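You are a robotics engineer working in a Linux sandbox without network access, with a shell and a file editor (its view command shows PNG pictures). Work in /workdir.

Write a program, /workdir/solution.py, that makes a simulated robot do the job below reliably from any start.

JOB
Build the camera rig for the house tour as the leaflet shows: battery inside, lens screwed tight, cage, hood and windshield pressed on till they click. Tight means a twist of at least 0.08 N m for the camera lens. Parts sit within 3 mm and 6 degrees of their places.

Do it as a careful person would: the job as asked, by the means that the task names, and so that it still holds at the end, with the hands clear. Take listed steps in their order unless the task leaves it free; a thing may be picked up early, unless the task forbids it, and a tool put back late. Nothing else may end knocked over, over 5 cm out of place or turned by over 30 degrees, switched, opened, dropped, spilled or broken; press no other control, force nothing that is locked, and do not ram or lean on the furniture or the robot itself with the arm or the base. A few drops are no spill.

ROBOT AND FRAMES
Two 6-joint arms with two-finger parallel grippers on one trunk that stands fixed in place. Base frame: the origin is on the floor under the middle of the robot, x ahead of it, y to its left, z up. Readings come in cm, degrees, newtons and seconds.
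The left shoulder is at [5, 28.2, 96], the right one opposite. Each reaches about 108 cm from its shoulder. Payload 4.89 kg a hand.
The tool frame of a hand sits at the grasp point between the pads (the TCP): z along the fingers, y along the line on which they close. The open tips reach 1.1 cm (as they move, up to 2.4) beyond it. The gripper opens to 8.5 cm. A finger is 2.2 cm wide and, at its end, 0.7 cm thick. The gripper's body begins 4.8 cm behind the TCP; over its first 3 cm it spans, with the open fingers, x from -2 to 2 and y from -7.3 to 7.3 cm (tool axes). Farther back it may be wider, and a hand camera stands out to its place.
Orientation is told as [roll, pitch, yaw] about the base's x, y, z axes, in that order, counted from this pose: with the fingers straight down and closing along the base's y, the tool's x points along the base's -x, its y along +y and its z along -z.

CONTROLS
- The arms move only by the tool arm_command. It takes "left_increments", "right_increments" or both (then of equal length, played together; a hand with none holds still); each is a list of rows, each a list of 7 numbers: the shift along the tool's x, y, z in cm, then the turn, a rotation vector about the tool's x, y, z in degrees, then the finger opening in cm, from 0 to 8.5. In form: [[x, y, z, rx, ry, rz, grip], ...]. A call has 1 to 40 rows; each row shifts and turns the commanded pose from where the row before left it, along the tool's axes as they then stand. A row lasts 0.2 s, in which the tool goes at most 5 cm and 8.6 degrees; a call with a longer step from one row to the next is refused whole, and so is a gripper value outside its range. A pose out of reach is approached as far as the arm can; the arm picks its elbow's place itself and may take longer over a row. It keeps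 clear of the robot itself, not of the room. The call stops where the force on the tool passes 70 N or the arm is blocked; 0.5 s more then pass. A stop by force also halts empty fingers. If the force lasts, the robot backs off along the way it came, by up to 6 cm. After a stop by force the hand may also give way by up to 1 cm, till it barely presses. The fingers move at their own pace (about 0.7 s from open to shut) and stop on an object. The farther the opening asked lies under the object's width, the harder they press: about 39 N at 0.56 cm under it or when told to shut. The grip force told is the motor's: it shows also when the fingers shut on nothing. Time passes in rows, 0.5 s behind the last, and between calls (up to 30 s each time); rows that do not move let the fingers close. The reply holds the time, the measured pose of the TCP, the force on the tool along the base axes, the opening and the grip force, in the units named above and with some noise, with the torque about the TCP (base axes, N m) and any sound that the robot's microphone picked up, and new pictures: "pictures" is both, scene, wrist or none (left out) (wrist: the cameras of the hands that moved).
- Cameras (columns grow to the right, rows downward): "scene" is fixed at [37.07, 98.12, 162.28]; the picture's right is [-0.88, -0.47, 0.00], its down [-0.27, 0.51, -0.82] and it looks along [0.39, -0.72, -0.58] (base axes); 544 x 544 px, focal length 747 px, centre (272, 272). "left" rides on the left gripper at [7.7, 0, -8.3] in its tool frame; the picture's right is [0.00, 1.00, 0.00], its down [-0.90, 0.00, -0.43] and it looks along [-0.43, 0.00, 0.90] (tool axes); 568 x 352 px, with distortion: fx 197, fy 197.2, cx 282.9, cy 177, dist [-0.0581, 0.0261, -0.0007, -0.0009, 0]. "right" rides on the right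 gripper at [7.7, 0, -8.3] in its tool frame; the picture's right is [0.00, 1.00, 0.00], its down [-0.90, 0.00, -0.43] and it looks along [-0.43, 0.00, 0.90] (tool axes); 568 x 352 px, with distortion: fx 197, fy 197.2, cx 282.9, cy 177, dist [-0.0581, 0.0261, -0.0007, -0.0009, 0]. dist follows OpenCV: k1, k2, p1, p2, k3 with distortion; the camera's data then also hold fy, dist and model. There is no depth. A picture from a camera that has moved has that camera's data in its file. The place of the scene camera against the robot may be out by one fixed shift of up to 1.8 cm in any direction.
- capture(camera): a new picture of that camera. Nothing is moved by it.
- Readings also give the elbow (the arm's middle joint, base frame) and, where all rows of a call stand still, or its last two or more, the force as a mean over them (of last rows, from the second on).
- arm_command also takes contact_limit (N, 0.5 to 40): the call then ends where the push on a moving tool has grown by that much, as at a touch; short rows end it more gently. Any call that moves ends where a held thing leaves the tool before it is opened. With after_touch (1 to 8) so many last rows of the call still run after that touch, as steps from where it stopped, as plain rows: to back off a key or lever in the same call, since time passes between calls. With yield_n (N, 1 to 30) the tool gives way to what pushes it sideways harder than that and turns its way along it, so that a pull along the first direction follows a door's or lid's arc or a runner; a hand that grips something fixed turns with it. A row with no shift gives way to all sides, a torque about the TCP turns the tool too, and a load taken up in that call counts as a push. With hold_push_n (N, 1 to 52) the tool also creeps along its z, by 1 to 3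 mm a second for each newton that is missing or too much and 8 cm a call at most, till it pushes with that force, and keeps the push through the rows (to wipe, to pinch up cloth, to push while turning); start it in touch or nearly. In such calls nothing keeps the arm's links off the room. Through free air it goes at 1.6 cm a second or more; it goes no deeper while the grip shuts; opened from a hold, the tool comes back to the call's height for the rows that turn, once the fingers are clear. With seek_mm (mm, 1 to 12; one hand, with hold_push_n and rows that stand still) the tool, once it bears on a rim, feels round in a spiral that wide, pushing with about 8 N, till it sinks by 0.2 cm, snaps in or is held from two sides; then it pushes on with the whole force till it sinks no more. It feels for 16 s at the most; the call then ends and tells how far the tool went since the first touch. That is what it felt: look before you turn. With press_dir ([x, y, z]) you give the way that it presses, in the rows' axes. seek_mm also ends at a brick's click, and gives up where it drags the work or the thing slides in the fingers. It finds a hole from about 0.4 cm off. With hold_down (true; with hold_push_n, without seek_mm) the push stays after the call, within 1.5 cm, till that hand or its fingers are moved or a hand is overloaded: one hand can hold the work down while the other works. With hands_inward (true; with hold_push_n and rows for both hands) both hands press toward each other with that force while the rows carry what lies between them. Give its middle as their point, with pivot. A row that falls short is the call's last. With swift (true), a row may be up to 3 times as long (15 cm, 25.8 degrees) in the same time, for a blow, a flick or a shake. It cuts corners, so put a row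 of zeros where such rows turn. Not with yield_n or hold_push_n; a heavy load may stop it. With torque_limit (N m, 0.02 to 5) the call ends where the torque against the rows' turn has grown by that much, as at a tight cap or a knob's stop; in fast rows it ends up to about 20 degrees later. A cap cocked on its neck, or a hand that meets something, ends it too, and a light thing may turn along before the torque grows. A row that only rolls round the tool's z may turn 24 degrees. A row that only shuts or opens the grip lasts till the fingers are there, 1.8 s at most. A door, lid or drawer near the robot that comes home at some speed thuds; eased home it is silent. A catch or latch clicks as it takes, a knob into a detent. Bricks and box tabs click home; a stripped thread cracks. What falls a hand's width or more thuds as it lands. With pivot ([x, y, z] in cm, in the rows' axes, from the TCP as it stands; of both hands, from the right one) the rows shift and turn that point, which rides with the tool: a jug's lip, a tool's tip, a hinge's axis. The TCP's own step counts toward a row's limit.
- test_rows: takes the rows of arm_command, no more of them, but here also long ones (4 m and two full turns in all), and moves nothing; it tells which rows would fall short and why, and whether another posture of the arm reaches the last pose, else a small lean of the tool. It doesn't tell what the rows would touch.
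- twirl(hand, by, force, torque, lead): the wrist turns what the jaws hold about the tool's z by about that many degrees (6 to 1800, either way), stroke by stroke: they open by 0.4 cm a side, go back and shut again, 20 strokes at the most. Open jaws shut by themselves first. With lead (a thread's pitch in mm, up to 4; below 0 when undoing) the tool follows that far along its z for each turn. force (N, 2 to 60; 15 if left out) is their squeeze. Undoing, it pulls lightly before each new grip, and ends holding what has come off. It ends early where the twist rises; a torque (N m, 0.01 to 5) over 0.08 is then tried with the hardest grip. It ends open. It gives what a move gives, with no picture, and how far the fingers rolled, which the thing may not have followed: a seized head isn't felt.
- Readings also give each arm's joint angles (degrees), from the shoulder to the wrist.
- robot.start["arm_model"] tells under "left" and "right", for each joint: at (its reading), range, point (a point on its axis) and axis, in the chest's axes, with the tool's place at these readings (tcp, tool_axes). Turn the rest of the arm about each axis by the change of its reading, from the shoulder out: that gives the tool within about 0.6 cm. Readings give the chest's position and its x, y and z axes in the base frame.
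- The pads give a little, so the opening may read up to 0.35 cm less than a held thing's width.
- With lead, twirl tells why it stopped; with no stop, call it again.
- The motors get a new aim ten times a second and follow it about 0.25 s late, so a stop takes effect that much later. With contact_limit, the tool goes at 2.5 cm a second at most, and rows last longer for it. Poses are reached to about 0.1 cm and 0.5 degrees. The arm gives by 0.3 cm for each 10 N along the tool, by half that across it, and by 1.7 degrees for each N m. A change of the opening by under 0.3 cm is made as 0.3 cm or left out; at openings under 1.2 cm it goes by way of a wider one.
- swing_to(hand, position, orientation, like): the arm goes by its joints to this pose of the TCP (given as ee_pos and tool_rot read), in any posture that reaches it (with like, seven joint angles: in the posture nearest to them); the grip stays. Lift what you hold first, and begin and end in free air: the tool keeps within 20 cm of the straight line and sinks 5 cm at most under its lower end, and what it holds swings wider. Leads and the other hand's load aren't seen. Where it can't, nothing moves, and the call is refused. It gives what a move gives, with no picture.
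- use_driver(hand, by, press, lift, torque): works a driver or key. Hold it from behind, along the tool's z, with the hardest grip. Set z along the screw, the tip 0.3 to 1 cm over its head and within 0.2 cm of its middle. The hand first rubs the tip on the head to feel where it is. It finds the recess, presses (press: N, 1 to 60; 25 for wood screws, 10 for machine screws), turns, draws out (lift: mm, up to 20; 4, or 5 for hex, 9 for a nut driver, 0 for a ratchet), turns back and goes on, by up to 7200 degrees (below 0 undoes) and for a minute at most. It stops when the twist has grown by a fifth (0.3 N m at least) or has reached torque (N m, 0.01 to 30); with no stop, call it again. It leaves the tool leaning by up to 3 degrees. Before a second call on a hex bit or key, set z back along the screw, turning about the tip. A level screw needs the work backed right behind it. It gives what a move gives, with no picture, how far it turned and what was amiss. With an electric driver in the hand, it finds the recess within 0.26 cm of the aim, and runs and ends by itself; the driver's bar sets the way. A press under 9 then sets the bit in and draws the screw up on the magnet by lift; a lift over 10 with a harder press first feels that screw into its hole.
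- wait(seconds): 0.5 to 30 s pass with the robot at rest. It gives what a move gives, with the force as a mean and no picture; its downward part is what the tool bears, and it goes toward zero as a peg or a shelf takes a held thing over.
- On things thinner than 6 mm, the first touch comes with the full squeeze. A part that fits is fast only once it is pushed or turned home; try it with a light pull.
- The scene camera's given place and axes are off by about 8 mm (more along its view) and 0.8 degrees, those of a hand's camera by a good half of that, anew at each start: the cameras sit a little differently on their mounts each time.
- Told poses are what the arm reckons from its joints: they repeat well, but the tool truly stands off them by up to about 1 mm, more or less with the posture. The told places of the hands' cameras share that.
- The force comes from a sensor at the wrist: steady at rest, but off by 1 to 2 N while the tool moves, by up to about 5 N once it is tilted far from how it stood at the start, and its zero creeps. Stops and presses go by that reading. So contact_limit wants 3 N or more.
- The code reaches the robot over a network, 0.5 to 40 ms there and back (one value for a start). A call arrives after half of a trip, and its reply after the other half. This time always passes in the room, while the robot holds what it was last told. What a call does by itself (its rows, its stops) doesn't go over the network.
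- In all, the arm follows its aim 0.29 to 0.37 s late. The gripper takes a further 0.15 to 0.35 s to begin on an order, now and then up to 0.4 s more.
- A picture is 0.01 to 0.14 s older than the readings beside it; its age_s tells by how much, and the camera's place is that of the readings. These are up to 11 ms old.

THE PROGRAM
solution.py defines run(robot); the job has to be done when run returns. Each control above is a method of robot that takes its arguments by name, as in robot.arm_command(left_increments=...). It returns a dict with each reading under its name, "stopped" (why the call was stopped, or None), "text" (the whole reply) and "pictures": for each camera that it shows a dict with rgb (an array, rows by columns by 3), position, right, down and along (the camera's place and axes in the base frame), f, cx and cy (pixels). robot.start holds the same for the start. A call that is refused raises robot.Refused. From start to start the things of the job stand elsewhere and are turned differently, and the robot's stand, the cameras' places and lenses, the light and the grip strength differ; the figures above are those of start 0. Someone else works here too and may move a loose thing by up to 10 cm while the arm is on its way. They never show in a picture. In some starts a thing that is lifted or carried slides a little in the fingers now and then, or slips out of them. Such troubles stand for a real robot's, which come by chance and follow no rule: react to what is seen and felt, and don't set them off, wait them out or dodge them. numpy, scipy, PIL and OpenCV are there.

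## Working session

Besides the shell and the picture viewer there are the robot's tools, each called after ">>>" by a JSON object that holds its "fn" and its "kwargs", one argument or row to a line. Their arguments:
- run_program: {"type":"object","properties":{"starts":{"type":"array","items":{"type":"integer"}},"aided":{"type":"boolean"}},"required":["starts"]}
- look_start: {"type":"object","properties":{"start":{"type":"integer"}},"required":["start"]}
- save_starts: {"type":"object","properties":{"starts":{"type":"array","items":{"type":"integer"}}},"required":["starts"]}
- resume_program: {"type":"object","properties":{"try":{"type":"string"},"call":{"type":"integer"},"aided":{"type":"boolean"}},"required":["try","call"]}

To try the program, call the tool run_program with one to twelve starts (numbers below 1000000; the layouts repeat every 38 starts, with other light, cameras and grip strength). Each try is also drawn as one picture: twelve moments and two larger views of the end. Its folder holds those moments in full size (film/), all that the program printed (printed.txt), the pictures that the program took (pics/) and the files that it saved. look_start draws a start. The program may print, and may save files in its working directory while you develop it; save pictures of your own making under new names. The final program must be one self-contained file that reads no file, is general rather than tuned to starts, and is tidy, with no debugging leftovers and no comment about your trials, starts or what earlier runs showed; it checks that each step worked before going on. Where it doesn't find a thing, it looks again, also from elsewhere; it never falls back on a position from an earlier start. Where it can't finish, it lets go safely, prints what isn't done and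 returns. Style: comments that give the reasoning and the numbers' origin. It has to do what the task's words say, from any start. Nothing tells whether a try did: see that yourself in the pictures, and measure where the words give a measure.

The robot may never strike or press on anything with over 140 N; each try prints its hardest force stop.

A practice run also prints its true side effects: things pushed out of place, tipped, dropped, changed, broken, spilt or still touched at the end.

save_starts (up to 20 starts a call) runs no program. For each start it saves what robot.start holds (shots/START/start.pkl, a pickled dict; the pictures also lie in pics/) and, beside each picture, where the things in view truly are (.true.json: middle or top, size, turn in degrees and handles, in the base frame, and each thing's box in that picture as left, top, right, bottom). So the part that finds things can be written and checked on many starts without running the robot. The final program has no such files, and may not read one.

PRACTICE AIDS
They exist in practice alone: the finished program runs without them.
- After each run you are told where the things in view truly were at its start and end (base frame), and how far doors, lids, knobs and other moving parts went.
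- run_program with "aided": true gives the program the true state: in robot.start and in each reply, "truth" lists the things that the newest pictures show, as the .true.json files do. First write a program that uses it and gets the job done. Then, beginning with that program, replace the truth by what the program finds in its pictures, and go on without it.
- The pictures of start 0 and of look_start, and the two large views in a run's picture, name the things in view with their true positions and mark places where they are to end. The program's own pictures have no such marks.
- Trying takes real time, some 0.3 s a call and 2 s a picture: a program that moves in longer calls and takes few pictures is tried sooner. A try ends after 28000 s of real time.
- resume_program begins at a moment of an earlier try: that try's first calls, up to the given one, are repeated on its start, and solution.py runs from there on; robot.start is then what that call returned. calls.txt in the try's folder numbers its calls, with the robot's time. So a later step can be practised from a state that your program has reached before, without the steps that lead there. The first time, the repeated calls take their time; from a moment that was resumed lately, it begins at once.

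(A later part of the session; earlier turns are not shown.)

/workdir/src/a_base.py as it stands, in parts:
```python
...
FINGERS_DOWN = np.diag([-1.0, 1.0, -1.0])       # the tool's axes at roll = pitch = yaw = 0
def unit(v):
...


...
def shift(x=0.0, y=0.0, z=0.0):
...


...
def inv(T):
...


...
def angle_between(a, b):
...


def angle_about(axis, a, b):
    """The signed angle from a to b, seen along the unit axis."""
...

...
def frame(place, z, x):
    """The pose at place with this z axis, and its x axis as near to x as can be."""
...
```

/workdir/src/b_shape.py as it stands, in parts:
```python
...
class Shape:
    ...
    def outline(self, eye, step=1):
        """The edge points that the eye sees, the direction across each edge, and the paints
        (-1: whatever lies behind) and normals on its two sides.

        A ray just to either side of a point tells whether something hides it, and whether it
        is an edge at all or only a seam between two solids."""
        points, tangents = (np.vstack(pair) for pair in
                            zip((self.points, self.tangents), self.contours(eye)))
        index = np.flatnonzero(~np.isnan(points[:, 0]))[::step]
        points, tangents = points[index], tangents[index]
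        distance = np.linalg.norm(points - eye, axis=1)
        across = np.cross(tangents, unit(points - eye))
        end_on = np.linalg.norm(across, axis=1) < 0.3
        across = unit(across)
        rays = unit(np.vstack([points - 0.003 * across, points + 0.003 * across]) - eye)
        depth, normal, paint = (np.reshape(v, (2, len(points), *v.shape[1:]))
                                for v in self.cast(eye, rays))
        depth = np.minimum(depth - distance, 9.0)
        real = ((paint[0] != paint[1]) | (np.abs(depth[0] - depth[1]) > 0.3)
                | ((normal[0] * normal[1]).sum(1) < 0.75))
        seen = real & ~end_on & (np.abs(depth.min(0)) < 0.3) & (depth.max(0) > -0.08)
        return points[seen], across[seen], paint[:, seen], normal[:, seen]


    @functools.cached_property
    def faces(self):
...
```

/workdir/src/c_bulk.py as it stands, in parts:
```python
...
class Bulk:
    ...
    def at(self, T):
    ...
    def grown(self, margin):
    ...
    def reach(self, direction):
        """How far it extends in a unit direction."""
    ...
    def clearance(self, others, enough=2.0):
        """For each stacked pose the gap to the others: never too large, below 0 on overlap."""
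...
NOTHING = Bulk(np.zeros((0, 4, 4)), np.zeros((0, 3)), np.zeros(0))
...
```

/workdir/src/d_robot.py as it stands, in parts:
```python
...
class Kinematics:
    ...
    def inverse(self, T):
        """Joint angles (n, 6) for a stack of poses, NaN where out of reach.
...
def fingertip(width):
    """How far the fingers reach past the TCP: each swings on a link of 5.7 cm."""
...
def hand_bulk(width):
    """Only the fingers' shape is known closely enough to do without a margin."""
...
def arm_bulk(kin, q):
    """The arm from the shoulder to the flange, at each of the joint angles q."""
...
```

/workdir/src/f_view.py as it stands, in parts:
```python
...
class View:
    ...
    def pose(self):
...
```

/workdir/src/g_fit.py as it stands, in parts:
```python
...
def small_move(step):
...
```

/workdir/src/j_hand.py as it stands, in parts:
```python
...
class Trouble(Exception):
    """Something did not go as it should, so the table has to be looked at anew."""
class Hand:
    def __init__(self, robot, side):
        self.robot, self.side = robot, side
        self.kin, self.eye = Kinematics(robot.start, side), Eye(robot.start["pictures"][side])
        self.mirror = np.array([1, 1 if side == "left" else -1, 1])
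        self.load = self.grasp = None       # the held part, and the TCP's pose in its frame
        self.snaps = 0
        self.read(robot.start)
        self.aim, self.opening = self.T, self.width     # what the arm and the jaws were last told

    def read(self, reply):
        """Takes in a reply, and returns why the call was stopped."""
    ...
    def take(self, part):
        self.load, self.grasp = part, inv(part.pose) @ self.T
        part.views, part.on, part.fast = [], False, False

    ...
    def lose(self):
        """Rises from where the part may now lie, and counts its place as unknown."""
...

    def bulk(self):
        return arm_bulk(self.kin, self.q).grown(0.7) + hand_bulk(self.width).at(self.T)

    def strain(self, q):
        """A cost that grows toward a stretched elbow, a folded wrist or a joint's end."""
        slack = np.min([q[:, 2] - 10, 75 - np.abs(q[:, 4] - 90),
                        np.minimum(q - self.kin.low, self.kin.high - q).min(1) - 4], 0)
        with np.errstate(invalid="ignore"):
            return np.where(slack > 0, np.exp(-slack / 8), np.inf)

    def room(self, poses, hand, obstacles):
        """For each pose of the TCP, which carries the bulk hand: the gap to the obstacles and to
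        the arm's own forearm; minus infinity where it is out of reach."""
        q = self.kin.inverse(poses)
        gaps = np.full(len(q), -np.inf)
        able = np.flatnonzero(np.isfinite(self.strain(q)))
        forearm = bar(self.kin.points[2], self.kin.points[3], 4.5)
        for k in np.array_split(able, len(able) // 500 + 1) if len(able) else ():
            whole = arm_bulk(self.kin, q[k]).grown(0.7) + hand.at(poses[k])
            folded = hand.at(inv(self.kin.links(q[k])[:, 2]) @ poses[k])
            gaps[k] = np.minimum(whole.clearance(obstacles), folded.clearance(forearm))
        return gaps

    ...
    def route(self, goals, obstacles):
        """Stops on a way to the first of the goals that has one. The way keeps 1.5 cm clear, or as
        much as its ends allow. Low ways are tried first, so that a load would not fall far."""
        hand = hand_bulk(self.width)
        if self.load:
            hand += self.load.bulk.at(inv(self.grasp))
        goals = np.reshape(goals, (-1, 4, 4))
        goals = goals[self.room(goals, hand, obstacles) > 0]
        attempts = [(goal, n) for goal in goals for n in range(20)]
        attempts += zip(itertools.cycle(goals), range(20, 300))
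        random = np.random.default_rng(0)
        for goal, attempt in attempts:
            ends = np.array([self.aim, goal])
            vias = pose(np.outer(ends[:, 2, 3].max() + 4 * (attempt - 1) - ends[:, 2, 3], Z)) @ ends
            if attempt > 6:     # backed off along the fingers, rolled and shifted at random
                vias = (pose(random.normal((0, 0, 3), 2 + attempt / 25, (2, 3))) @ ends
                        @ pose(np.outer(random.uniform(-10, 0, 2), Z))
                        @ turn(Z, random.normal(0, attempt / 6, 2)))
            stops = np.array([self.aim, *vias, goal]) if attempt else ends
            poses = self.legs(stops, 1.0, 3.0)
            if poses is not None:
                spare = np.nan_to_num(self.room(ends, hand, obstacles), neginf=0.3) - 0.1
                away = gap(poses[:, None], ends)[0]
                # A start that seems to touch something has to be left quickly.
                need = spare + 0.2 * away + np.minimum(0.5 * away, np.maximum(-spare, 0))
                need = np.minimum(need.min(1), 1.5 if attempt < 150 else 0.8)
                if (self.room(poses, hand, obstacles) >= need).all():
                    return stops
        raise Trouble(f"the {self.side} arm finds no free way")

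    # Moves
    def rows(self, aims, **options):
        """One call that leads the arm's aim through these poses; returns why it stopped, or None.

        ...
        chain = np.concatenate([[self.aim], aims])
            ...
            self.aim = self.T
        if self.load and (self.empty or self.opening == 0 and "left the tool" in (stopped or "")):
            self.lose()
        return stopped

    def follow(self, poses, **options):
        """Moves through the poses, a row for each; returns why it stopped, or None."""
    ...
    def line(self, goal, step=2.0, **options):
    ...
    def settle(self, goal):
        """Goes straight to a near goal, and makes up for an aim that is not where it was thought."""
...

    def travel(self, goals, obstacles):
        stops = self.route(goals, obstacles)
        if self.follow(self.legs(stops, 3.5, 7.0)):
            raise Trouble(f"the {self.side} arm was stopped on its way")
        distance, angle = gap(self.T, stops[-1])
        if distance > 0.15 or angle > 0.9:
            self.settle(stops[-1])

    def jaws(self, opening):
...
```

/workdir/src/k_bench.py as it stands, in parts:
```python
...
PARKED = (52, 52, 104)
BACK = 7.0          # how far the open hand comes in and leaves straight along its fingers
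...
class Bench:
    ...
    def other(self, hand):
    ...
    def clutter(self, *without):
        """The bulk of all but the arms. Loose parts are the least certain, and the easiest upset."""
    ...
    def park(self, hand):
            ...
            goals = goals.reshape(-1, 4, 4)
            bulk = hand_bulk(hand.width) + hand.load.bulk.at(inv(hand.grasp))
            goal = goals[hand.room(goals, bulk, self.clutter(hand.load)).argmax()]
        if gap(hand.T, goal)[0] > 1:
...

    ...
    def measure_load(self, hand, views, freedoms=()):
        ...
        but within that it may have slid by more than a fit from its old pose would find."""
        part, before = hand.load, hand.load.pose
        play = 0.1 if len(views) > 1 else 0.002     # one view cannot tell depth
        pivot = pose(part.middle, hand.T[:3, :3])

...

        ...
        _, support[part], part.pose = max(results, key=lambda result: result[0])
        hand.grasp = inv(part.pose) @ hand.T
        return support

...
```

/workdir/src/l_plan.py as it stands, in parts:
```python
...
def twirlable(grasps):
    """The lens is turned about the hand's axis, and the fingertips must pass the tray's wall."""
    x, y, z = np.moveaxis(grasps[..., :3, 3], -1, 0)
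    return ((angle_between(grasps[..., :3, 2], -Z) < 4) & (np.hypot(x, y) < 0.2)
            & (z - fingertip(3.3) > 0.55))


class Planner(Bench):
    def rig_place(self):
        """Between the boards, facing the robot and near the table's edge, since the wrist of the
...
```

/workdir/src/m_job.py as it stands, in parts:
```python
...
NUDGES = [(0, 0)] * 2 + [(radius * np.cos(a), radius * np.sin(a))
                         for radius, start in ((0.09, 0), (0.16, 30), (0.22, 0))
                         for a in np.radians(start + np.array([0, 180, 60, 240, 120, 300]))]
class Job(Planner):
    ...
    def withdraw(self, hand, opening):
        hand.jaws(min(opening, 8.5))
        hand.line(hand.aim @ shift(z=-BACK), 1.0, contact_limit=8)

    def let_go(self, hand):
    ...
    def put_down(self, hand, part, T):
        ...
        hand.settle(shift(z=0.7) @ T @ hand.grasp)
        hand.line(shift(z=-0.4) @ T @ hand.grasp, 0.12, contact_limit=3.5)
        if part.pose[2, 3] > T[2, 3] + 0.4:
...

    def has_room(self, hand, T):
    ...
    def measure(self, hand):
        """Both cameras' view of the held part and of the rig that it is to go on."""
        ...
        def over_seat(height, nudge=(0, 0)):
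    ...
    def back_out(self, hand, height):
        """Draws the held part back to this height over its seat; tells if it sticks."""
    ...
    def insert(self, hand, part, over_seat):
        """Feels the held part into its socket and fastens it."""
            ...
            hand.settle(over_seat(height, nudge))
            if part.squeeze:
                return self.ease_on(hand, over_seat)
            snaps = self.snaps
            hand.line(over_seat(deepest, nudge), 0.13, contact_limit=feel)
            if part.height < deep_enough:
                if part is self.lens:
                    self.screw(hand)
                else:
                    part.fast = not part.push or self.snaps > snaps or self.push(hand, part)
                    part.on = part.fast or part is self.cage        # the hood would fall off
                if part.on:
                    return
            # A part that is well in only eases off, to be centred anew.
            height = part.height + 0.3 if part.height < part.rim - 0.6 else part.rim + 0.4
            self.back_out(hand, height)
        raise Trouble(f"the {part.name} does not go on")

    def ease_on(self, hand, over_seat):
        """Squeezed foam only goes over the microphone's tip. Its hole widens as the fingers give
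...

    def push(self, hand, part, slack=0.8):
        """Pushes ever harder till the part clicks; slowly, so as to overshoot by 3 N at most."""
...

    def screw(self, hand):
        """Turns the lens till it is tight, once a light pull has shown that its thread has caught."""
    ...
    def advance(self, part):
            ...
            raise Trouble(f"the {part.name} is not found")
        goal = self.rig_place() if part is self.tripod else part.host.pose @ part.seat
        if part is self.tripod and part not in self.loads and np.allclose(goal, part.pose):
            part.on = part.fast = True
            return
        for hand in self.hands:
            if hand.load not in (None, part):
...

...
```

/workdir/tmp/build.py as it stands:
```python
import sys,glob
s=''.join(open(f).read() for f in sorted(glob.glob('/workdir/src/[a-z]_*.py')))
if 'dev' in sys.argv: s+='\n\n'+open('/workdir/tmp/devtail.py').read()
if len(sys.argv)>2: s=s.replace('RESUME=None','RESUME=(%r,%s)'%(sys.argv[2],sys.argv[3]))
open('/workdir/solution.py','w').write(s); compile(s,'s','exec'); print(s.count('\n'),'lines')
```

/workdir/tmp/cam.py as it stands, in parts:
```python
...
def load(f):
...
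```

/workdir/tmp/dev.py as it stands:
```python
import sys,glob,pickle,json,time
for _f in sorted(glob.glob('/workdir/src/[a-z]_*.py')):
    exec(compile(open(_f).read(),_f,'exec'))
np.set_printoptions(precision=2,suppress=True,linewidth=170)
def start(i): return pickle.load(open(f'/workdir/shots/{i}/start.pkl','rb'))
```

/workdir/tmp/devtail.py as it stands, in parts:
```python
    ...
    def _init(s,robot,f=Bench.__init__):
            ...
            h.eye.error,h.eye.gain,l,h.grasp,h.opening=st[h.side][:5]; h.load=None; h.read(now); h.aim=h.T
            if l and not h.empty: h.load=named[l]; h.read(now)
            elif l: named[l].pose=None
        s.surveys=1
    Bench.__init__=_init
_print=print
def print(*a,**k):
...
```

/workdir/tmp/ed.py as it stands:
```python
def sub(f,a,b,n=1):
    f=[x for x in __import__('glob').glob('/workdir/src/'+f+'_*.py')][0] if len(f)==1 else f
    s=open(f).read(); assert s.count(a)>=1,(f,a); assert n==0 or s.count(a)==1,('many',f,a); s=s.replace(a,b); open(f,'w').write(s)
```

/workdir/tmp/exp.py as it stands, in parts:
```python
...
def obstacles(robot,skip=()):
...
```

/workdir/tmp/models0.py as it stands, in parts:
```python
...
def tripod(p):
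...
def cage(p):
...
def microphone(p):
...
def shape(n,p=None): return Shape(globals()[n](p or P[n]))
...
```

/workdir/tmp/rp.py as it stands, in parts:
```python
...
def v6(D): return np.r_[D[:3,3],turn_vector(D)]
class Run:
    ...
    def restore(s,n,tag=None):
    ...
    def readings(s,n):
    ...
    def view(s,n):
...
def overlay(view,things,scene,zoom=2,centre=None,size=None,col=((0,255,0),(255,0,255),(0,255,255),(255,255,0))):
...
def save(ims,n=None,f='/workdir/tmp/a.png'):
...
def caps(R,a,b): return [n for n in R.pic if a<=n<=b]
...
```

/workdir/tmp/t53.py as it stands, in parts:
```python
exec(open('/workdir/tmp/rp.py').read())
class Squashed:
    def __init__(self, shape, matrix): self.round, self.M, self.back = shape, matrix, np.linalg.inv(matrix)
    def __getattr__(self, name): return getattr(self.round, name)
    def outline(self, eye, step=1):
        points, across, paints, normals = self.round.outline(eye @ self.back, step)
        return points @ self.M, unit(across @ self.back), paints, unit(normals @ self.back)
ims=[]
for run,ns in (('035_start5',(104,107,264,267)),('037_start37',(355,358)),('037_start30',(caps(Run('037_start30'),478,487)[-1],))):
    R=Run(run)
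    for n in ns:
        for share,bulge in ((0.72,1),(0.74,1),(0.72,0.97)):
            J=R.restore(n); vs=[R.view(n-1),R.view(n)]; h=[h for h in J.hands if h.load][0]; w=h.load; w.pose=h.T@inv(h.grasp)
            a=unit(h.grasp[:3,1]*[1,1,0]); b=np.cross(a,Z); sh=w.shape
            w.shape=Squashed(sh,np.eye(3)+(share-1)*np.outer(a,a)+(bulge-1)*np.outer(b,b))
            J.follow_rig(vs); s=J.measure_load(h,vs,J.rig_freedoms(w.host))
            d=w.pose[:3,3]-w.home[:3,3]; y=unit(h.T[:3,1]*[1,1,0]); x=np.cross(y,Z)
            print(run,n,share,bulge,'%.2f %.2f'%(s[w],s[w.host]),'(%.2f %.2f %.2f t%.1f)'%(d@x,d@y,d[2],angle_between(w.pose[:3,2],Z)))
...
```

View /workdir/tmp/a.png

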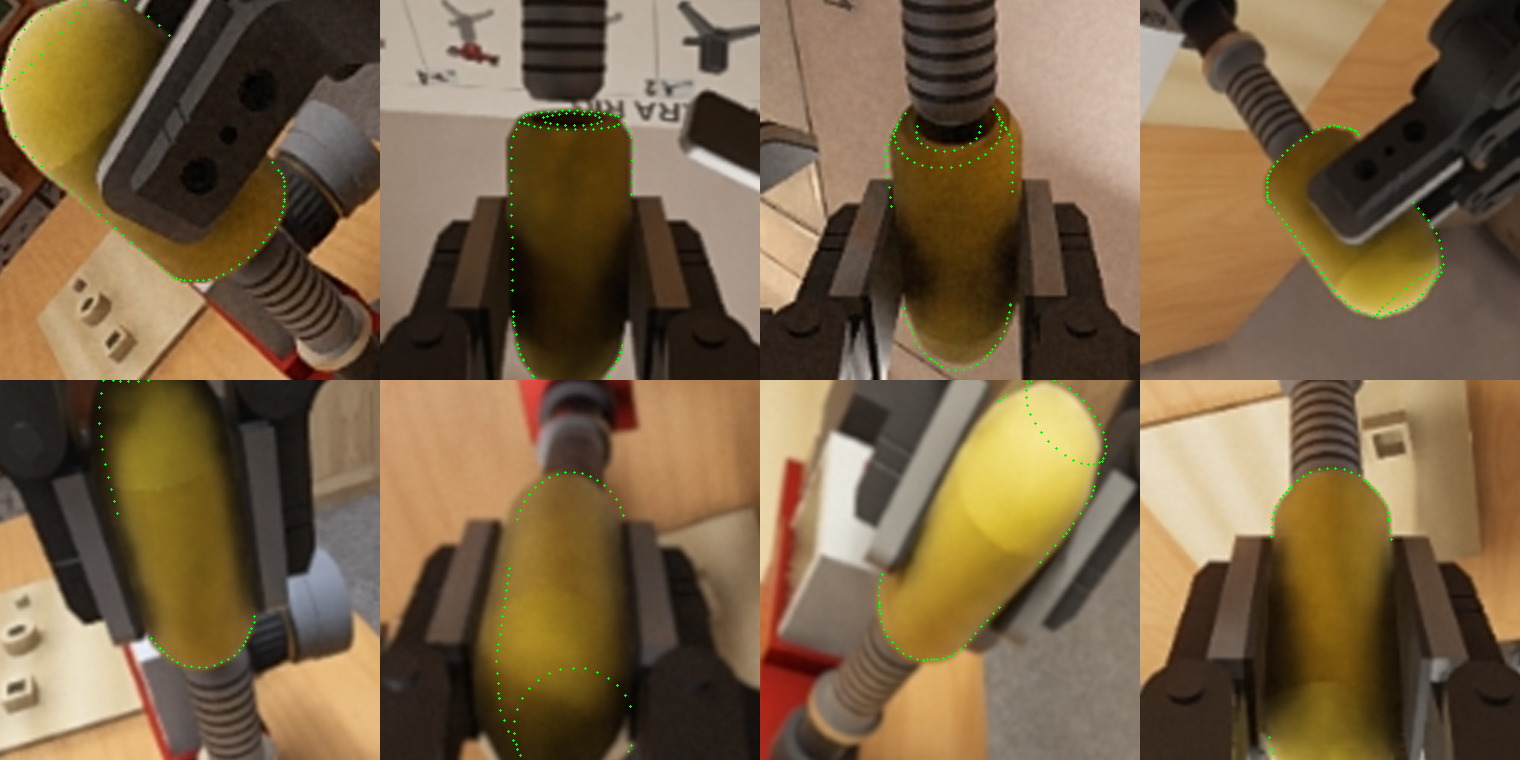

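```bash
cd /workdir && python tmp/lg.py '037_start27' 179 290 | cut -c1-170;  python tmp/lg.py '037_start27' 430 460 | cut -c1-170; python tmp/lg.py '037_start24' 38 140 | cut -c1-170; python tmp/lg.py '037_start30' 38 70 | cut -c1-170
```

```text
== 037_start27
179 SEATED camera [-.01 .04 -.03 -.02 -.1 -.01] .83 g0.5 [.01 .05 -.04 -.03 -.41 -.15] .85 g0.6 
179 plan lens right w3.3 lean 0 final 455s 
186 confirm [.08 -.06 .02 -.27 .26 -.09] .74 
190 closed lens 3.28 
191 plan lens right held final 469s 
198 load [-.09 -.09 0 -.32 .53 -.] .78 host [-.05 .07 0 .02 .72 -.02] .81 rel [-.13 0 3.49 -.96 .73 .] 
202 closed camera 5.59 
205 plan lens right held (rest, array([66.5, 22. , 74.]), array([., ., 1.])) 497s 
212 load [.11 .11 0 -.62 .62 -.] .68 
214 > r {cl3.5} [.3, .5, 1.0] [row 10] 
217 plan lens left w3.3 lean 0 final 515s 
223 confirm [.06 -.15 .01 .04 1.19 .11] .75 
227 closed lens 3.25 
228 plan lens left held final 526s 
233 load [-.17 -.1 -.04 -.26 .52 -.] .76 host [-.03 .06 .02 .02 .69 .01] .77 rel [-.17 -.08 3.49 -.4 .45 -.] 
237 closed camera 5.59 
240 plan lens left held (rest, array([66.5, 22. , 74.]), array([., ., 1.])) 552s 
245 load [.17 .04 -.04 -.12 .47 -.] .71 
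247 > l {cl3.5} [.3, -.2, .7] [row 9] 
250 plan lens left w3.3 lean 0 final 571s 
253 confirm [-.07 -.07 -.02 .44 1.02 -1.1] .77 
257 closed lens 3.28 
258 plan lens left held final 579s 
264 load [-.28 .04 0 .2 1.18 .] .74 host [-.02 .06 .02 .03 .47 .02] .80 rel [-.26 .13 3.58 .53 1.3 -.] 
268 closed camera 5.59 
271 plan lens left held (rest, array([66.5, 22. , 74.]), array([., ., 1.])) 606s 
276 load [.26 -.07 -.01 -.18 -.7 -.] .70 
278 > l {cl3.5} [.5, .0, .5] [row 9] 
281 plan lens left w3.3 lean 0 final 622s 
284 confirm [-.07 -.01 -.06 1.38 .92 -1.3] .77 
288 closed lens 3.25 
289 plan lens left held final 629s 
== 037_start27
430 plan lens left held (rest, array([66.5, 22. , 74.]), array([., ., 1.])) 964s 
435 load [.17 -.17 -.05 -.26 -.27 .] .65 
437 > l {cl3.5} [.7, .3, 1.1] [row 9] 
440 plan lens left w3.3 lean 0 final 991s 
443 confirm [-.16 -.03 -.03 1.02 .21 -.] .74 
447 closed lens 3.28 
448 plan lens left held final 1001s 
452 load [-.06 .14 .03 .47 .38 -.] .76 host [-.01 .06 .01 .01 .16 .02] .81 rel [-.01 .17 3.64 .3 .41 -.] 
456 closed camera 5.59 
459 load [-.03 0 -.01 -.35 .35 -.] .78 host [0 .05 .04 -.01 .13 .03] .84 rel [-.06 .03 .94 -.53 .56 .] 
== 037_start24
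38 closed tripod 3.0 
39 plan tripod left held final 181s 
41 load [.05 0 -.08 0 -.04 -.] .82 
43 > l {cl3.5} [-.4, .3, -2.5] [row 10] 
46 plan battery left w2.4 lean 15 final 193s 
49 confirm [-.14 -.05 -.01 -.01 -.17 1.01] .95 
53 closed battery 2.39 
54 plan battery left held final 206s 
60 load [0 .01 .24 -.49 -.48 .04] .97 host [-.08 -.1 -.16 .03 .02 3.05] .15 rel [-2.14 1.36 8.22 -.41 -.42 -13.05] 
61 !! Looking again, since the battery and the tripod are not seen as they should be. 
76 find tripod .89 [86.54 4.88 79.2] [0 0 1.] 
82 > l {} [-.4, .0, .1] [row 10): the held thing left the tool; the commanded pose is now the measured one] 
83 !! Looking again, since the battery has slipped out of the left hand. 
113 find battery .95 [76.8 44.98 75.02] [1. .02 .01] 
113 plan tripod left w3.0 lean 0 final 342s 
117 confirm [.06 -.24 -.01 0 .02 -.07] .77 
121 closed tripod 3.0 
122 plan tripod left held final 361s 
124 load [.14 0 -.48 0 -.44 -.] .80 
129 plan battery left w1.8 lean 29 final 368s 
132 confirm [.01 .24 -.05 .35 .33 .26] .88 
136 closed battery 1.81 
137 plan battery left held final 377s 
138 > l {} [-1.2, 1.3, 2.0] [row 5): the held thing left the tool; the commanded pose is now the measured one] 
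139 !! Looking again, since the battery has slipped out of the left hand. 
== 037_start30
38 confirm [.12 -.15 -.01 -.03 -.02 -.08] .81 
42 closed tripod 3.0 
43 plan tripod left held final 181s 
45 load [-1.01 .01 -2.67 0 -1. -.01] .58 
48 > l {cl3.5} [-1.2, .7, 1.4] [row 2] 
49 !! Looking again, since something is in the way of setting the tripod down. 
68 find camera .00 [144.43 57.31 75.91] [-.17 .1 -.98] 
68 plan tripod left held final 236s 
```

```bash
cd /workdir && python tmp/lg.py '037_start24' 139 272 | cut -c1-170; python tmp/lg.py '037_start27' 0 450 'eyes|load.*host' | cut -c1-170;  python tmp/lg.py '037_*' 0 40 'eyes' | cut -c1-170
```

```text
== 037_start24
139 !! Looking again, since the battery has slipped out of the left hand. 
169 find tripod .83 [86.05 5.59 79.2] [0 0 1.] 
180 UNSEATED battery [0 0 .01 .01 0 -.] .26 g-2.4 [.1 .11 4.62 .55 -1.48 -.57] .22 g-2.7 
180 find battery .92 [73.59 43.53 74.72] [.01 1. .02] 
180 plan tripod left w3.0 lean 0 final 450s 
184 confirm [0 -.14 -.01 .01 -.01 .02] .79 
188 closed tripod 3.0 
189 plan tripod left held final 466s 
191 load [.08 0 -.03 0 .04 .] .81 
196 plan battery left w2.4 lean 29 final 474s 
199 confirm [-.26 0 .01 .27 .82 .31] .94 
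203 closed battery 2.39 
204 plan battery left held final 482s 
205 > l {} [-1.5, 2.2, 1.4] [row 5): the held thing left the tool; the commanded pose is now the measured one] 
206 !! Looking again, since the battery has slipped out of the left hand. 
240 find tripod .85 [85.87 5.61 79.2] [0 0 1.] 
254 UNSEATED battery [.01 .03 .01 -.02 .01 -.01] .25 g-2.4 [.09 .06 4.64 -1.32 -1.9 .76] .19 g-2.7 
254 find battery .80 [78.09 41.2 75.48] [-.98 -.05 .19] 
254 plan tripod left w3.0 lean 0 final 567s 
262 confirm [0 -.16 -.01 .02 .01 -.02] .79 
266 closed tripod 3.0 
267 plan tripod left held final 584s 
269 load [.06 0 -.09 0 .01 .] .82 
271 > l {cl3.5} [-1.4, .9, -1.7] [row 10] 
== 037_start27
31 eyes [.01 .14 -.17 .15 .14 .38] [.2 -.3 -1.12 .4 -.54 .38] 162s 
100 load [-.01 .01 .23 .34 -.47 .2] .92 host [-.01 0 -.03 .01 .02 .01] .87 rel [-.35 .29 8.14 .28 -.36 -.07] 
104 load [.03 -.02 -.03 -.23 -.21 .09] .87 host [-.01 0 0 .02 0 .01] .85 rel [-.07 -.03 5.19 -.42 -.26 -.02] 
129 load [-.02 -.01 .14 .06 .26 .19] .69 host [-.01 .01 -.03 -.02 0 .05] .90 rel [-.08 .04 4.31 .19 .5 .33] 
132 load [.02 0 -.01 .04 -.25 -.08] .85 host [.01 0 0 0 0 .05] .84 rel [.02 0 1.54 .03 -.15 -.26] 
170 load [.1 -.35 .08 -3.34 -1.01 -.6] .81 host [-.01 0 .09 -.01 .03 .04] .85 rel [.19 3.68 -.01 -3.39 -1.22 -.59] 
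173 load [.02 .09 -.04 2.13 -.13 .35] .84 host [.01 .01 .07 -.04 .03 .01] .83 rel [-.01 1.65 -.13 2.08 -.14 .38] 
198 load [-.09 -.09 0 -.32 .53 -.] .78 host [-.05 .07 0 .02 .72 -.02] .81 rel [-.13 0 3.49 -.96 .73 .] 
233 load [-.17 -.1 -.04 -.26 .52 -.] .76 host [-.03 .06 .02 .02 .69 .01] .77 rel [-.17 -.08 3.49 -.4 .45 -.] 
264 load [-.28 .04 0 .2 1.18 .] .74 host [-.02 .06 .02 .03 .47 .02] .80 rel [-.26 .13 3.58 .53 1.3 -.] 
295 load [-.15 .13 .08 .33 .29 -.] .75 host [-.02 .06 .02 .03 .39 .01] .80 rel [-.19 .19 3.72 .56 .54 -.] 
324 load [-.05 .19 .05 .02 -.07 .] .74 host [-.02 .06 .01 .02 .41 .02] .79 rel [-.06 .17 3.75 .53 .03 .] 
359 load [.01 -.02 -.03 -2.53 -2.07 .04] .49 host [-.01 .06 .02 .02 .17 .] .80 rel [.09 .01 3.44 -2.54 -2.39 .] 
392 load [-.35 .17 .09 1.7 3.69 -.04] .74 host [-.01 .06 .02 .02 .22 .01] .78 rel [-.3 .21 3.64 1.93 3.64 -.] 
423 load [-.14 .15 .04 .03 .04 .] .74 host [-.01 .05 .01 .03 .24 .01] .79 rel [-.13 .14 3.68 .11 .11 -.] 
== 037_start24
30 eyes [-.29 .02 -.56 -.35 -.11 -.31] [.02 -.66 -.05 -.46 -.11 .13] 148s 
== 037_start27
31 eyes [.01 .14 -.17 .15 .14 .38] [.2 -.3 -1.12 .4 -.54 .38] 162s 
== 037_start28
30 eyes [-.23 -.24 .29 -.55 .14 -.4] [.33 -.27 .98 -.16 .17 -.18] 154s 
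== 037_start30
32 eyes [.3 .1 -.37 -.89 -.02 -.11] [-.31 .45 .79 -.04 -.12 -.36] 149s 
== 037_start31
30 eyes [.42 .09 .07 .03 -.08 .35] [-.41 .25 -.39 .07 -.26 .03] 160s 
== 037_start37
30 eyes [.04 -.1 -.27 .43 -.09 -.2] [.4 .03 .43 -.43 .37 -.55] 147s 
```

```bash
cd /workdir && cat > tmp/t54.py <<'E'
exec(open('/workdir/tmp/rp.py').read())
R=Run('037_start24')
for n in list(range(39,46))+list(range(121,130))+list(range(188,197))+list(range(266,274)):
    name,k,c=R.rec[n]
    if name!='arm_command' or 'left_increments' not in k: continue
    r=np.array(k['left_increments'])
    print(n,len(r),r[-1,6],k.get('contact_limit'),c['left_ee_pos'],c['left_tool_rot'],c['left_width'],c['left_contact_force'],(c['stopped'] or '')[:30])
for n in (46,113,129,180,196,254,274):
    J=R.restore(n); T=J.tripod.pose; print(n,T[:3,3],angle_about(Z,X,T[:3,0]))
ims=[]
for n in (128,195)+tuple(caps(R,141,169)[2:5]):
    n=caps(R,0,n)[-1]; J=R.restore(n); v=R.view(n); ims.append(overlay(v,[J.tripod],J.scene,2,J.tripod.middle,380))
save(ims,5)
E
python tmp/t54.py
```

```text
39 5 0.0 15 [84.2, 0.53, 84.45] [-0.2, 0.0, -116.8] 3.0 [-0.7, 0.3, -4.0] 
40 5 0.0 None [81.2, 0.13, 84.46] [-0.2, 0.0, -90.1] 3.0 [-0.4, 0.3, -3.7] 
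42 2 0.0 None [81.12, 0.16, 82.19] [-0.1, -0.1, -90.2] 3.0 [-0.1, 0.0, -3.6] 
43 10 0.0 3.5 [81.16, 0.17, 81.5] [-0.1, 0.0, -90.2] 3.0 [-0.4, 0.3, -2.5] stopped in row 10 (left hand):
44 1 4.4 None [81.15, 0.16, 81.5] [-0.1, -0.1, -90.2] 4.45 [0.3, 0.4, 0.0] 
45 8 4.4 8 [81.14, 0.16, 88.53] [-0.1, -0.1, -90.2] 4.45 [-0.4, 0.8, -1.0] 
121 1 0.0 None [84.25, 4.67, 81.65] [0.2, -0.1, -88.7] 3.0 [0.1, 0.6, -0.1] 
122 5 0.0 15 [84.28, 4.73, 84.54] [0.1, 0.0, -88.6] 3.0 [-0.6, 0.2, -4.3] 
123 2 0.0 None [84.31, 4.76, 87.59] [0.1, 0.0, -88.6] 3.0 [-0.4, 0.2, -4.9] 
125 1 0.0 None [84.36, 4.82, 85.74] [0.3, 0.4, -88.6] 3.0 [-0.3, 0.3, -3.5] 
126 10 0.0 3.5 [84.33, 4.83, 84.69] [0.3, 0.4, -88.6] 3.0 [0.3, 0.3, -3.7] 
127 1 4.4 None [84.34, 4.83, 84.67] [0.3, 0.4, -88.6] 4.45 [-0.5, 0.2, -0.3] 
128 7 4.4 8 [84.3, 4.82, 91.67] [0.3, 0.4, -88.6] 4.45 [-0.6, -0.3, -0.4] 
188 1 0.0 None [83.76, 5.51, 81.64] [0.1, -0.3, -89.0] 3.0 [-0.2, 0.3, 0.4] 
189 5 0.0 15 [83.82, 5.5, 84.52] [-0.1, -0.3, -89.1] 3.0 [0.0, -0.6, -4.6] 
190 2 0.0 None [83.84, 5.54, 87.54] [-0.1, -0.3, -89.1] 3.0 [-0.2, 0.3, -4.8] 
192 2 0.0 None [83.83, 5.63, 85.29] [0.0, -0.3, -89.1] 3.0 [-0.8, -0.3, -3.4] 
193 10 0.0 3.5 [83.86, 5.58, 84.21] [0.0, -0.3, -89.1] 3.0 [-0.4, 0.6, -3.5] 
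194 1 4.4 None [83.86, 5.59, 84.21] [0.0, -0.3, -89.1] 4.45 [-0.5, 0.5, 0.1] 
195 8 4.4 8 [83.83, 5.58, 91.23] [0.0, -0.3, -89.1] 4.45 [-0.4, -0.1, -0.4] 
266 1 0.0 None [83.63, 5.43, 81.57] [0.1, -0.3, -89.6] 3.0 [0.2, 0.4, 0.1] 
267 5 0.0 15 [83.65, 5.5, 84.52] [0.0, -0.3, -89.6] 3.0 [-0.6, -0.1, -4.0] 
268 3 0.0 None [81.2, -0.13, 84.65] [0.0, -0.3, -89.7] 3.0 [-0.4, 0.6, -4.3] 
270 2 0.0 None [81.16, -0.11, 82.45] [0.0, -0.3, -89.6] 3.0 [-0.6, 0.3, -3.2] 
271 10 0.0 3.5 [81.18, -0.11, 81.57] [0.1, -0.3, -89.6] 3.0 [-1.4, 0.9, -1.7] stopped in row 10 (left hand):
272 1 4.4 None [81.19, -0.11, 81.57] [0.1, -0.3, -89.6] 4.45 [-0.6, 0.2, -0.3] 
273 8 4.4 8 [81.21, -0.04, 88.55] [0.1, -0.3, -89.6] 4.48 [-0.6, -0.1, -0.6] 
46 [81.12  0.   74.  ] -89.99999999999999
113 [84.49  4.74 73.99] -88.6397102119468
129 [84.28  4.75 76.87] -88.61183552348469
180 [83.92  5.46 73.97] -88.92670299676895
196 [83.81  5.44 76.84] -89.00785990370738
254 [83.78  5.51 73.97] -89.67545814655988
274 [81.12  0.   74.  ] -89.99999999999999
```

```bash
cd /workdir && cat > tmp/e1.py <<'E'
exec(open('/workdir/tmp/ed.py').read())
sub('b','''        return points[seen], across[seen], paint[:, seen], normal[:, seen]


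''','''        return points[seen], across[seen], paint[:, seen], normal[:, seen]

''')
open('/workdir/src/b_shape.py','a').write('''

class Squashed:
    """A shape whose outline is pressed to a share of its width along one unit direction."""

    def __init__(self, shape, direction, share):
        self.shape, self.press = shape, np.eye(3) + (share - 1) * np.outer(direction, direction)

    def __getattr__(self, name):
        return getattr(self.shape, name)

    def outline(self, eye, step=1):
        back = np.linalg.inv(self.press)
        points, across, paints, normals = self.shape.outline(eye @ back, step)
        return points @ self.press, unit(across @ back), paints, unit(normals @ back)
''')
sub('k','''        part, before = hand.load, hand.load.pose
''','''        part, before, shape = hand.load, hand.load.pose, hand.load.shape
        if part.squeeze:
            part.shape = Squashed(shape, hand.grasp[:3, 1], min(hand.width / 3.32, 1))
''')
sub('k','''        hand.grasp = inv(part.pose) @ hand.T
        return support''','''        hand.grasp, part.shape = inv(part.pose) @ hand.T, shape
        return support''')
sub('j','''        self.load, self.grasp = part, inv(part.pose) @ self.T
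''','''        self.load, self.grasp, self.hold = part, inv(part.pose) @ self.T, self.opening
''')
sub('j','''        self.load = self.grasp = None       # the held part, and the TCP's pose in its frame
''','''        # The held part, the TCP's pose in its frame, and the opening that was asked to grip it.
        self.load = self.grasp = self.hold = None
''')
sub('j','''        if self.load and (self.empty or self.opening == 0 and "left the tool" in (stopped or "")):
            self.lose()
''','''        if self.load and self.opening == self.hold:
            if self.empty or self.hold == 0 and "left the tool" in (stopped or ""):
                self.lose()
''')
sub('j','''    def room(self, poses, hand, obstacles):
        """For each pose of the TCP, which carries the bulk hand: the gap to the obstacles and to
        the arm's own forearm; minus infinity where it is out of reach."""
''','''    def room(self, poses, hand, obstacles, fold=0.4):
        """For each pose of the TCP, which carries the bulk hand: the gap to the obstacles. Minus
        infinity where it is out of reach, or where the hand is nearer than fold to the forearm."""
''')
sub('j','''            gaps[k] = np.minimum(whole.clearance(obstacles), folded.clearance(forearm))
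''','''            gaps[k] = np.where(folded.clearance(forearm) > fold, whole.clearance(obstacles), -np.inf)
''')
sub('j','''    def bulk(self):
        return arm_bulk(self.kin, self.q).grown(0.7) + hand_bulk(self.width).at(self.T)
''','''    def bulk(self):
        return arm_bulk(self.kin, self.q).grown(0.7) + hand_bulk(self.width).at(self.T)

    @property
    def laden(self):
        """The bulk of the hand and its load, in the tool's frame."""
        return hand_bulk(self.width) + (self.load.bulk.at(inv(self.grasp)) if self.load else NOTHING)
''')
sub('j','''        """Stops on a way to the first of the goals that has one. The way keeps 1.5 cm clear, or as
        much as its ends allow. Low ways are tried first, so that a load would not fall far."""
        hand = hand_bulk(self.width)
        if self.load:
            hand += self.load.bulk.at(inv(self.grasp))
        goals = np.reshape(goals, (-1, 4, 4))
        goals = goals[self.room(goals, hand, obstacles) > 0]
''','''        """Stops on a way to the first of the goals that has one, or None. It keeps 1.5 cm clear, or
        as much as its ends allow. Low ways are tried first, so that a load would not fall far."""
        room = functools.partial(self.room, hand=self.laden, obstacles=obstacles, fold=-0.5)
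        goals = np.reshape(goals, (-1, 4, 4))
        goals = goals[room(goals) > 0]
        if not len(goals):
            raise Trouble(f"the {self.side} hand has no room where it is to go")
''')
sub('j',"np.nan_to_num(self.room(ends, hand, obstacles), neginf=0.3)","np.nan_to_num(room(ends), neginf=0.3)")
sub('j','''                if (self.room(poses, hand, obstacles) >= need).all():
                    return stops
        raise Trouble(f"the {self.side} arm finds no free way")
''','''                if (room(poses) >= need).all():
                    return stops
        return None
''')
sub('j','''        stops = self.route(goals, obstacles)
''','''        stops = self.route(goals, obstacles)
        if stops is None:
            self.edge_away(obstacles)
            stops = self.route(goals, obstacles)
        if stops is None:
            raise Trouble(f"the {self.side} arm finds no free way")
''')
sub('j','''    def travel(self''','''    def edge_away(self, obstacles):
        """Feels its way out of a tight spot or a strained posture, to the roomiest pose nearby."""
        steps = np.random.default_rng(1).normal(0, [2, 2, 2, 8, 8, 15], (300, 6))
        path = self.aim @ small_move(np.multiply.outer([0.25, 0.5, 0.75, 1], steps))
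        gaps = np.array([self.room(poses, self.laden, obstacles, fold)
                         for poses, fold in zip(path, (-2, -1, 0, 1))])
        merit = np.maximum(gaps[:3], -1).sum(0) + gaps[3] - self.strain(self.kin.inverse(path[3]))
        self.line(path[3, merit.argmax()], 0.5, contact_limit=6)

    def travel(self''')
sub('k','''            bulk = hand_bulk(hand.width) + hand.load.bulk.at(inv(hand.grasp))
            goal = goals[hand.room(goals, bulk, self.clutter(hand.load)).argmax()]''','''            goal = goals[hand.room(goals, hand.laden, self.clutter(hand.load)).argmax()]''')
sub('l','''    x, y, z = np.moveaxis(grasps[..., :3, 3], -1, 0)
    return ((angle_between(grasps[..., :3, 2], -Z) < 4) & (np.hypot(x, y) < 0.2)
            & (z - fingertip(3.3) > 0.55))''','''    aside = (grasps[..., :2, 3] * grasps[..., :2, 0]).sum(-1)       # the jaws centre the other way
    return ((angle_between(grasps[..., :3, 2], -Z) < 4) & (np.abs(aside) < 0.3)
            & (grasps[..., 2, 3] - fingertip(3.3) > 0.55))''')
sub('m','''        goal = self.rig_place() if part is self.tripod else part.host.pose @ part.seat
        if part is self.tripod and part not in self.loads and np.allclose(goal, part.pose):
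            part.on = part.fast = True
            return
''','''        if part is self.tripod and part not in self.loads:
            part.seat = self.rig_place()
            if np.allclose(part.seat, part.pose):
                part.on = part.fast = True
                return
        goal = part.host.pose @ part.seat if part.host else part.seat
''')
sub('m','''        hand.line(hand.aim @ shift(z=-BACK), 1.0, contact_limit=8)
''','''        path = hand.aim @ pose(np.outer(np.arange(1, BACK + 1), -Z))
        hand.follow(path[np.isfinite(hand.strain(hand.kin.inverse(path)))], contact_limit=8)
''')
sub('m','shift(z=-0.4) @ T @ hand.grasp','shift(z=-0.8) @ T @ hand.grasp')
sub('m','''            if part.squeeze:
                return self.ease_on(hand, over_seat)
            snaps = self.snaps
            hand.line(over_seat(deepest, nudge), 0.13, contact_limit=feel)
            if part.height < deep_enough:
                if part is self.lens:
                    self.screw(hand)
                else:
                    part.fast = not part.push or self.snaps > snaps or self.push(hand, part)
                    part.on = part.fast or part is self.cage        # the hood would fall off
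                if part.on:
                    return
''','''            snaps = self.snaps
            if part.squeeze:
                self.ease_on(hand, part, over_seat(part.rim - 0.7, nudge))
            else:
                hand.line(over_seat(deepest, nudge), 0.13, contact_limit=feel)
            if part.height < deep_enough:
                if part is self.lens:
                    self.screw(hand)
                else:
                    part.fast = not part.push or self.snaps > snaps or self.push(hand, part)
                    part.on = part.fast or part is self.cage        # the hood would fall off
            if part.on:
                return
''')
s=open('/workdir/src/m_job.py').read()
a=s.index('    def ease_on'); b=s.index('    def push(self')
s=s[:a]+'''    def ease_on(self, hand, part, T):
        """Squeezed foam does not go over the microphone. So the fingers give way, and lead it on
        with the last of their grip, in which it slides back if it lands on the rim."""
        hand.jaws(3.15)
        hand.line(T, 0.13, contact_limit=4)
        self.measure(hand)
        part.on = part.height < part.rim - 0.4
        if part.on:     # far enough not to topple; it slides the rest by itself
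            hand.line(shift(z=min(2 - part.height, 0)) @ hand.aim, 0.13, contact_limit=4)
        else:
            hand.jaws(part.squeeze)

'''+s[b:]
s=s.replace("            if part.height < deep_enough:\n","            if part.height < deep_enough and not part.squeeze:\n")
open('/workdir/src/m_job.py','w').write(s)
sub('/workdir/tmp/devtail.py',"if l and not h.empty: h.load=named[l];","if l and not h.empty: h.load=named[l]; h.hold=h.opening;")
sub('/workdir/tmp/devtail.py',"        s.surveys=1\n","        s.surveys=1; s.tripod.seat=s.tripod.pose\n")
E
python tmp/e1.py && sed -n '/def insert/,/def push/p' src/m_job.py; grep -n "\.seat\b" src/*.py | head -30
```

```text
    def insert(self, hand, part, over_seat):
        """Feels the held part into its socket and fastens it."""
        # The rig rocks under about 10 N on an end of the cage.
        feel = 10 if part in (self.battery, self.cage, self.camera) else 7
        height = part.rim + 0.4
        for nudge in NUDGES:
            if part is self.lens and not twirlable(hand.grasp):
                return
            deepest, deep_enough = -0.5, 0.5
            if not self.has_room(hand, over_seat(0.25)):
                if not (part.slack and self.has_room(hand, over_seat(part.slack))):
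                    return
                deepest, deep_enough = part.slack, part.slack + 0.4
            hand.settle(over_seat(height))
            self.measure(hand)
            hand.settle(over_seat(height, nudge))
            snaps = self.snaps
            if part.squeeze:
                self.ease_on(hand, part, over_seat(part.rim - 0.7, nudge))
            else:
                hand.line(over_seat(deepest, nudge), 0.13, contact_limit=feel)
            if part.height < deep_enough and not part.squeeze:
                if part is self.lens:
                    self.screw(hand)
                else:
                    part.fast = not part.push or self.snaps > snaps or self.push(hand, part)
                    part.on = part.fast or part is self.cage        # the hood would fall off
            if part.on:
                return
            # A part that is well in only eases off, to be centred anew.
            height = part.height + 0.3 if part.height < part.rim - 0.6 else part.rim + 0.4
            self.back_out(hand, height)
        raise Trouble(f"the {part.name} does not go on")

    def ease_on(self, hand, part, T):
        """Squeezed foam does not go over the microphone. So the fingers give way, and lead it on
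        with the last of their grip, in which it slides back if it lands on the rim."""
        hand.jaws(3.15)
        hand.line(T, 0.13, contact_limit=4)
        self.measure(hand)
        part.on = part.height < part.rim - 0.4
        if part.on:     # far enough not to topple; it slides the rest by itself
            hand.line(shift(z=min(2 - part.height, 0)) @ hand.aim, 0.13, contact_limit=4)
        else:
            hand.jaws(part.squeeze)

    def push(self, hand, part, slack=0.8):
src/i_grasp.py:77:        self.host, self.seat, self.rim, self.way, self.slack = host, seat, rim, way, slack
src/i_grasp.py:90:        return self.like(self.host.pose @ self.seat, self.pose)
src/k_bench.py:309:        before, part.pose = part.pose, part.host.pose @ part.seat
src/l_plan.py:33:        screwing = poses @ self.cage.seat @ self.camera.seat @ self.lens.seat @ shift(z=3) @ turn(X, 180)
src/m_job.py:268:            part.seat = self.rig_place()
src/m_job.py:269:            if np.allclose(part.seat, part.pose):
src/m_job.py:272:        goal = part.host.pose @ part.seat if part.host else part.seat
```

```bash
cd /workdir && cat > tmp/e1.py <<'E'
exec(open('/workdir/tmp/ed.py').read())
s=open('/workdir/src/m_job.py').read()
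a=s.index('    def insert'); b=s.index('    def push(self')
s=s[:a]+'''    def insert(self, hand, part, over_seat):
        """Feels the held part into its socket and fastens it."""
        # The rig rocks under about 10 N on an end of the cage.
        feel = 10 if part in (self.battery, self.cage, self.camera) else 7
        height = part.rim + 0.4
        for nudge in NUDGES:
            if part is self.lens and not twirlable(hand.grasp):
                return
            deepest, deep_enough = -0.5, 0.5
            if not self.has_room(hand, over_seat(0.25)):
                if not (part.slack and self.has_room(hand, over_seat(part.slack))):
                    return
                deepest, deep_enough = part.slack, part.slack + 0.4
            hand.settle(over_seat(height))
            self.measure(hand)
            hand.settle(over_seat(height, nudge))
            if part.squeeze:
                self.ease_on(hand, part, over_seat(part.rim - 0.7, nudge))
            else:
                snaps = self.snaps
                hand.line(over_seat(deepest, nudge), 0.13, contact_limit=feel)
                if part.height < deep_enough and part is self.lens:
                    self.screw(hand)
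                elif part.height < deep_enough:
                    part.fast = not part.push or self.snaps > snaps or self.push(hand, part)
                    part.on = part.fast or part is self.cage        # the hood would fall off
            if part.on:
                return
            # A part that is well in only eases off, to be centred anew.
            height = part.height + 0.3 if part.height < part.rim - 0.6 else part.rim + 0.4
            self.back_out(hand, height)
        raise Trouble(f"the {part.name} does not go on")

    def ease_on(self, hand, part, T):
        """Squeezed foam does not go over the microphone. So the fingers give way, and lead it on
        with the last of their grip, in which it slides back if it lands on the rim."""
        try:
            hand.jaws(3.15)
            hand.line(T, 0.13, contact_limit=4)
            self.measure(hand)
            part.on = part.height < part.rim - 0.4
        finally:
            if part.on:     # far enough not to topple; it slides the rest by itself
                hand.line(shift(z=min(2 - part.height, 0)) @ hand.aim, 0.13, contact_limit=4)
            else:
                hand.jaws(part.squeeze)

'''+s[b:]
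open('/workdir/src/m_job.py','w').write(s)
E
python tmp/e1.py; cat > tmp/t55.py <<'E'
exec(open('/workdir/tmp/rp.py').read())
for run,n,side in (('037_start28',171,0),('037_start37',368,1)):
    R=Run(run); J=R.restore(n); R.readings(n); h=J.hands[side]; h.aim=h.T; o=J.other(h)
    if side: o.T=pose(PARKED,FINGERS_DOWN); o.q=o.kin.inverse(o.T)[0]
    obs=J.clutter()+o.bulk(); goal=pose(PARKED*h.mirror,FINGERS_DOWN)
    t=time.time(); r=h.route(goal,obs); print(run,None if r is None else r[:,:3,3].round(1),time.time()-t)
    def line(T,*a,**k): print('edge',v6(inv(h.aim)@T).round(1)); h.aim=h.T=T
    h.line=line; h.edge_away(obs); r=h.route(goal,obs); print(None if r is None else r[:,:3,3].round(1))
E
python tmp/build.py; python tmp/t55.py
```

```text
2418 lines
037_start28 [[ 64.9  -1.6  89.8]
 [ 52.   52.  104. ]] 0.01626896858215332
edge [-1.7  1.  -0.6 21.8 14.7 -3.2]
[[ 64.2  -1.9  91.8]
 [ 52.   52.  104. ]]
037_start37 None 0.18847036361694336
edge [ 1.3  1.6  0.1 14.9 -8.  13.7]
[[ 75.4   7.1 101.8]
 [ 52.  -52.  104. ]]
```

```bash
cd /workdir && python tmp/build.py dev
```

```text
2509 lines
```

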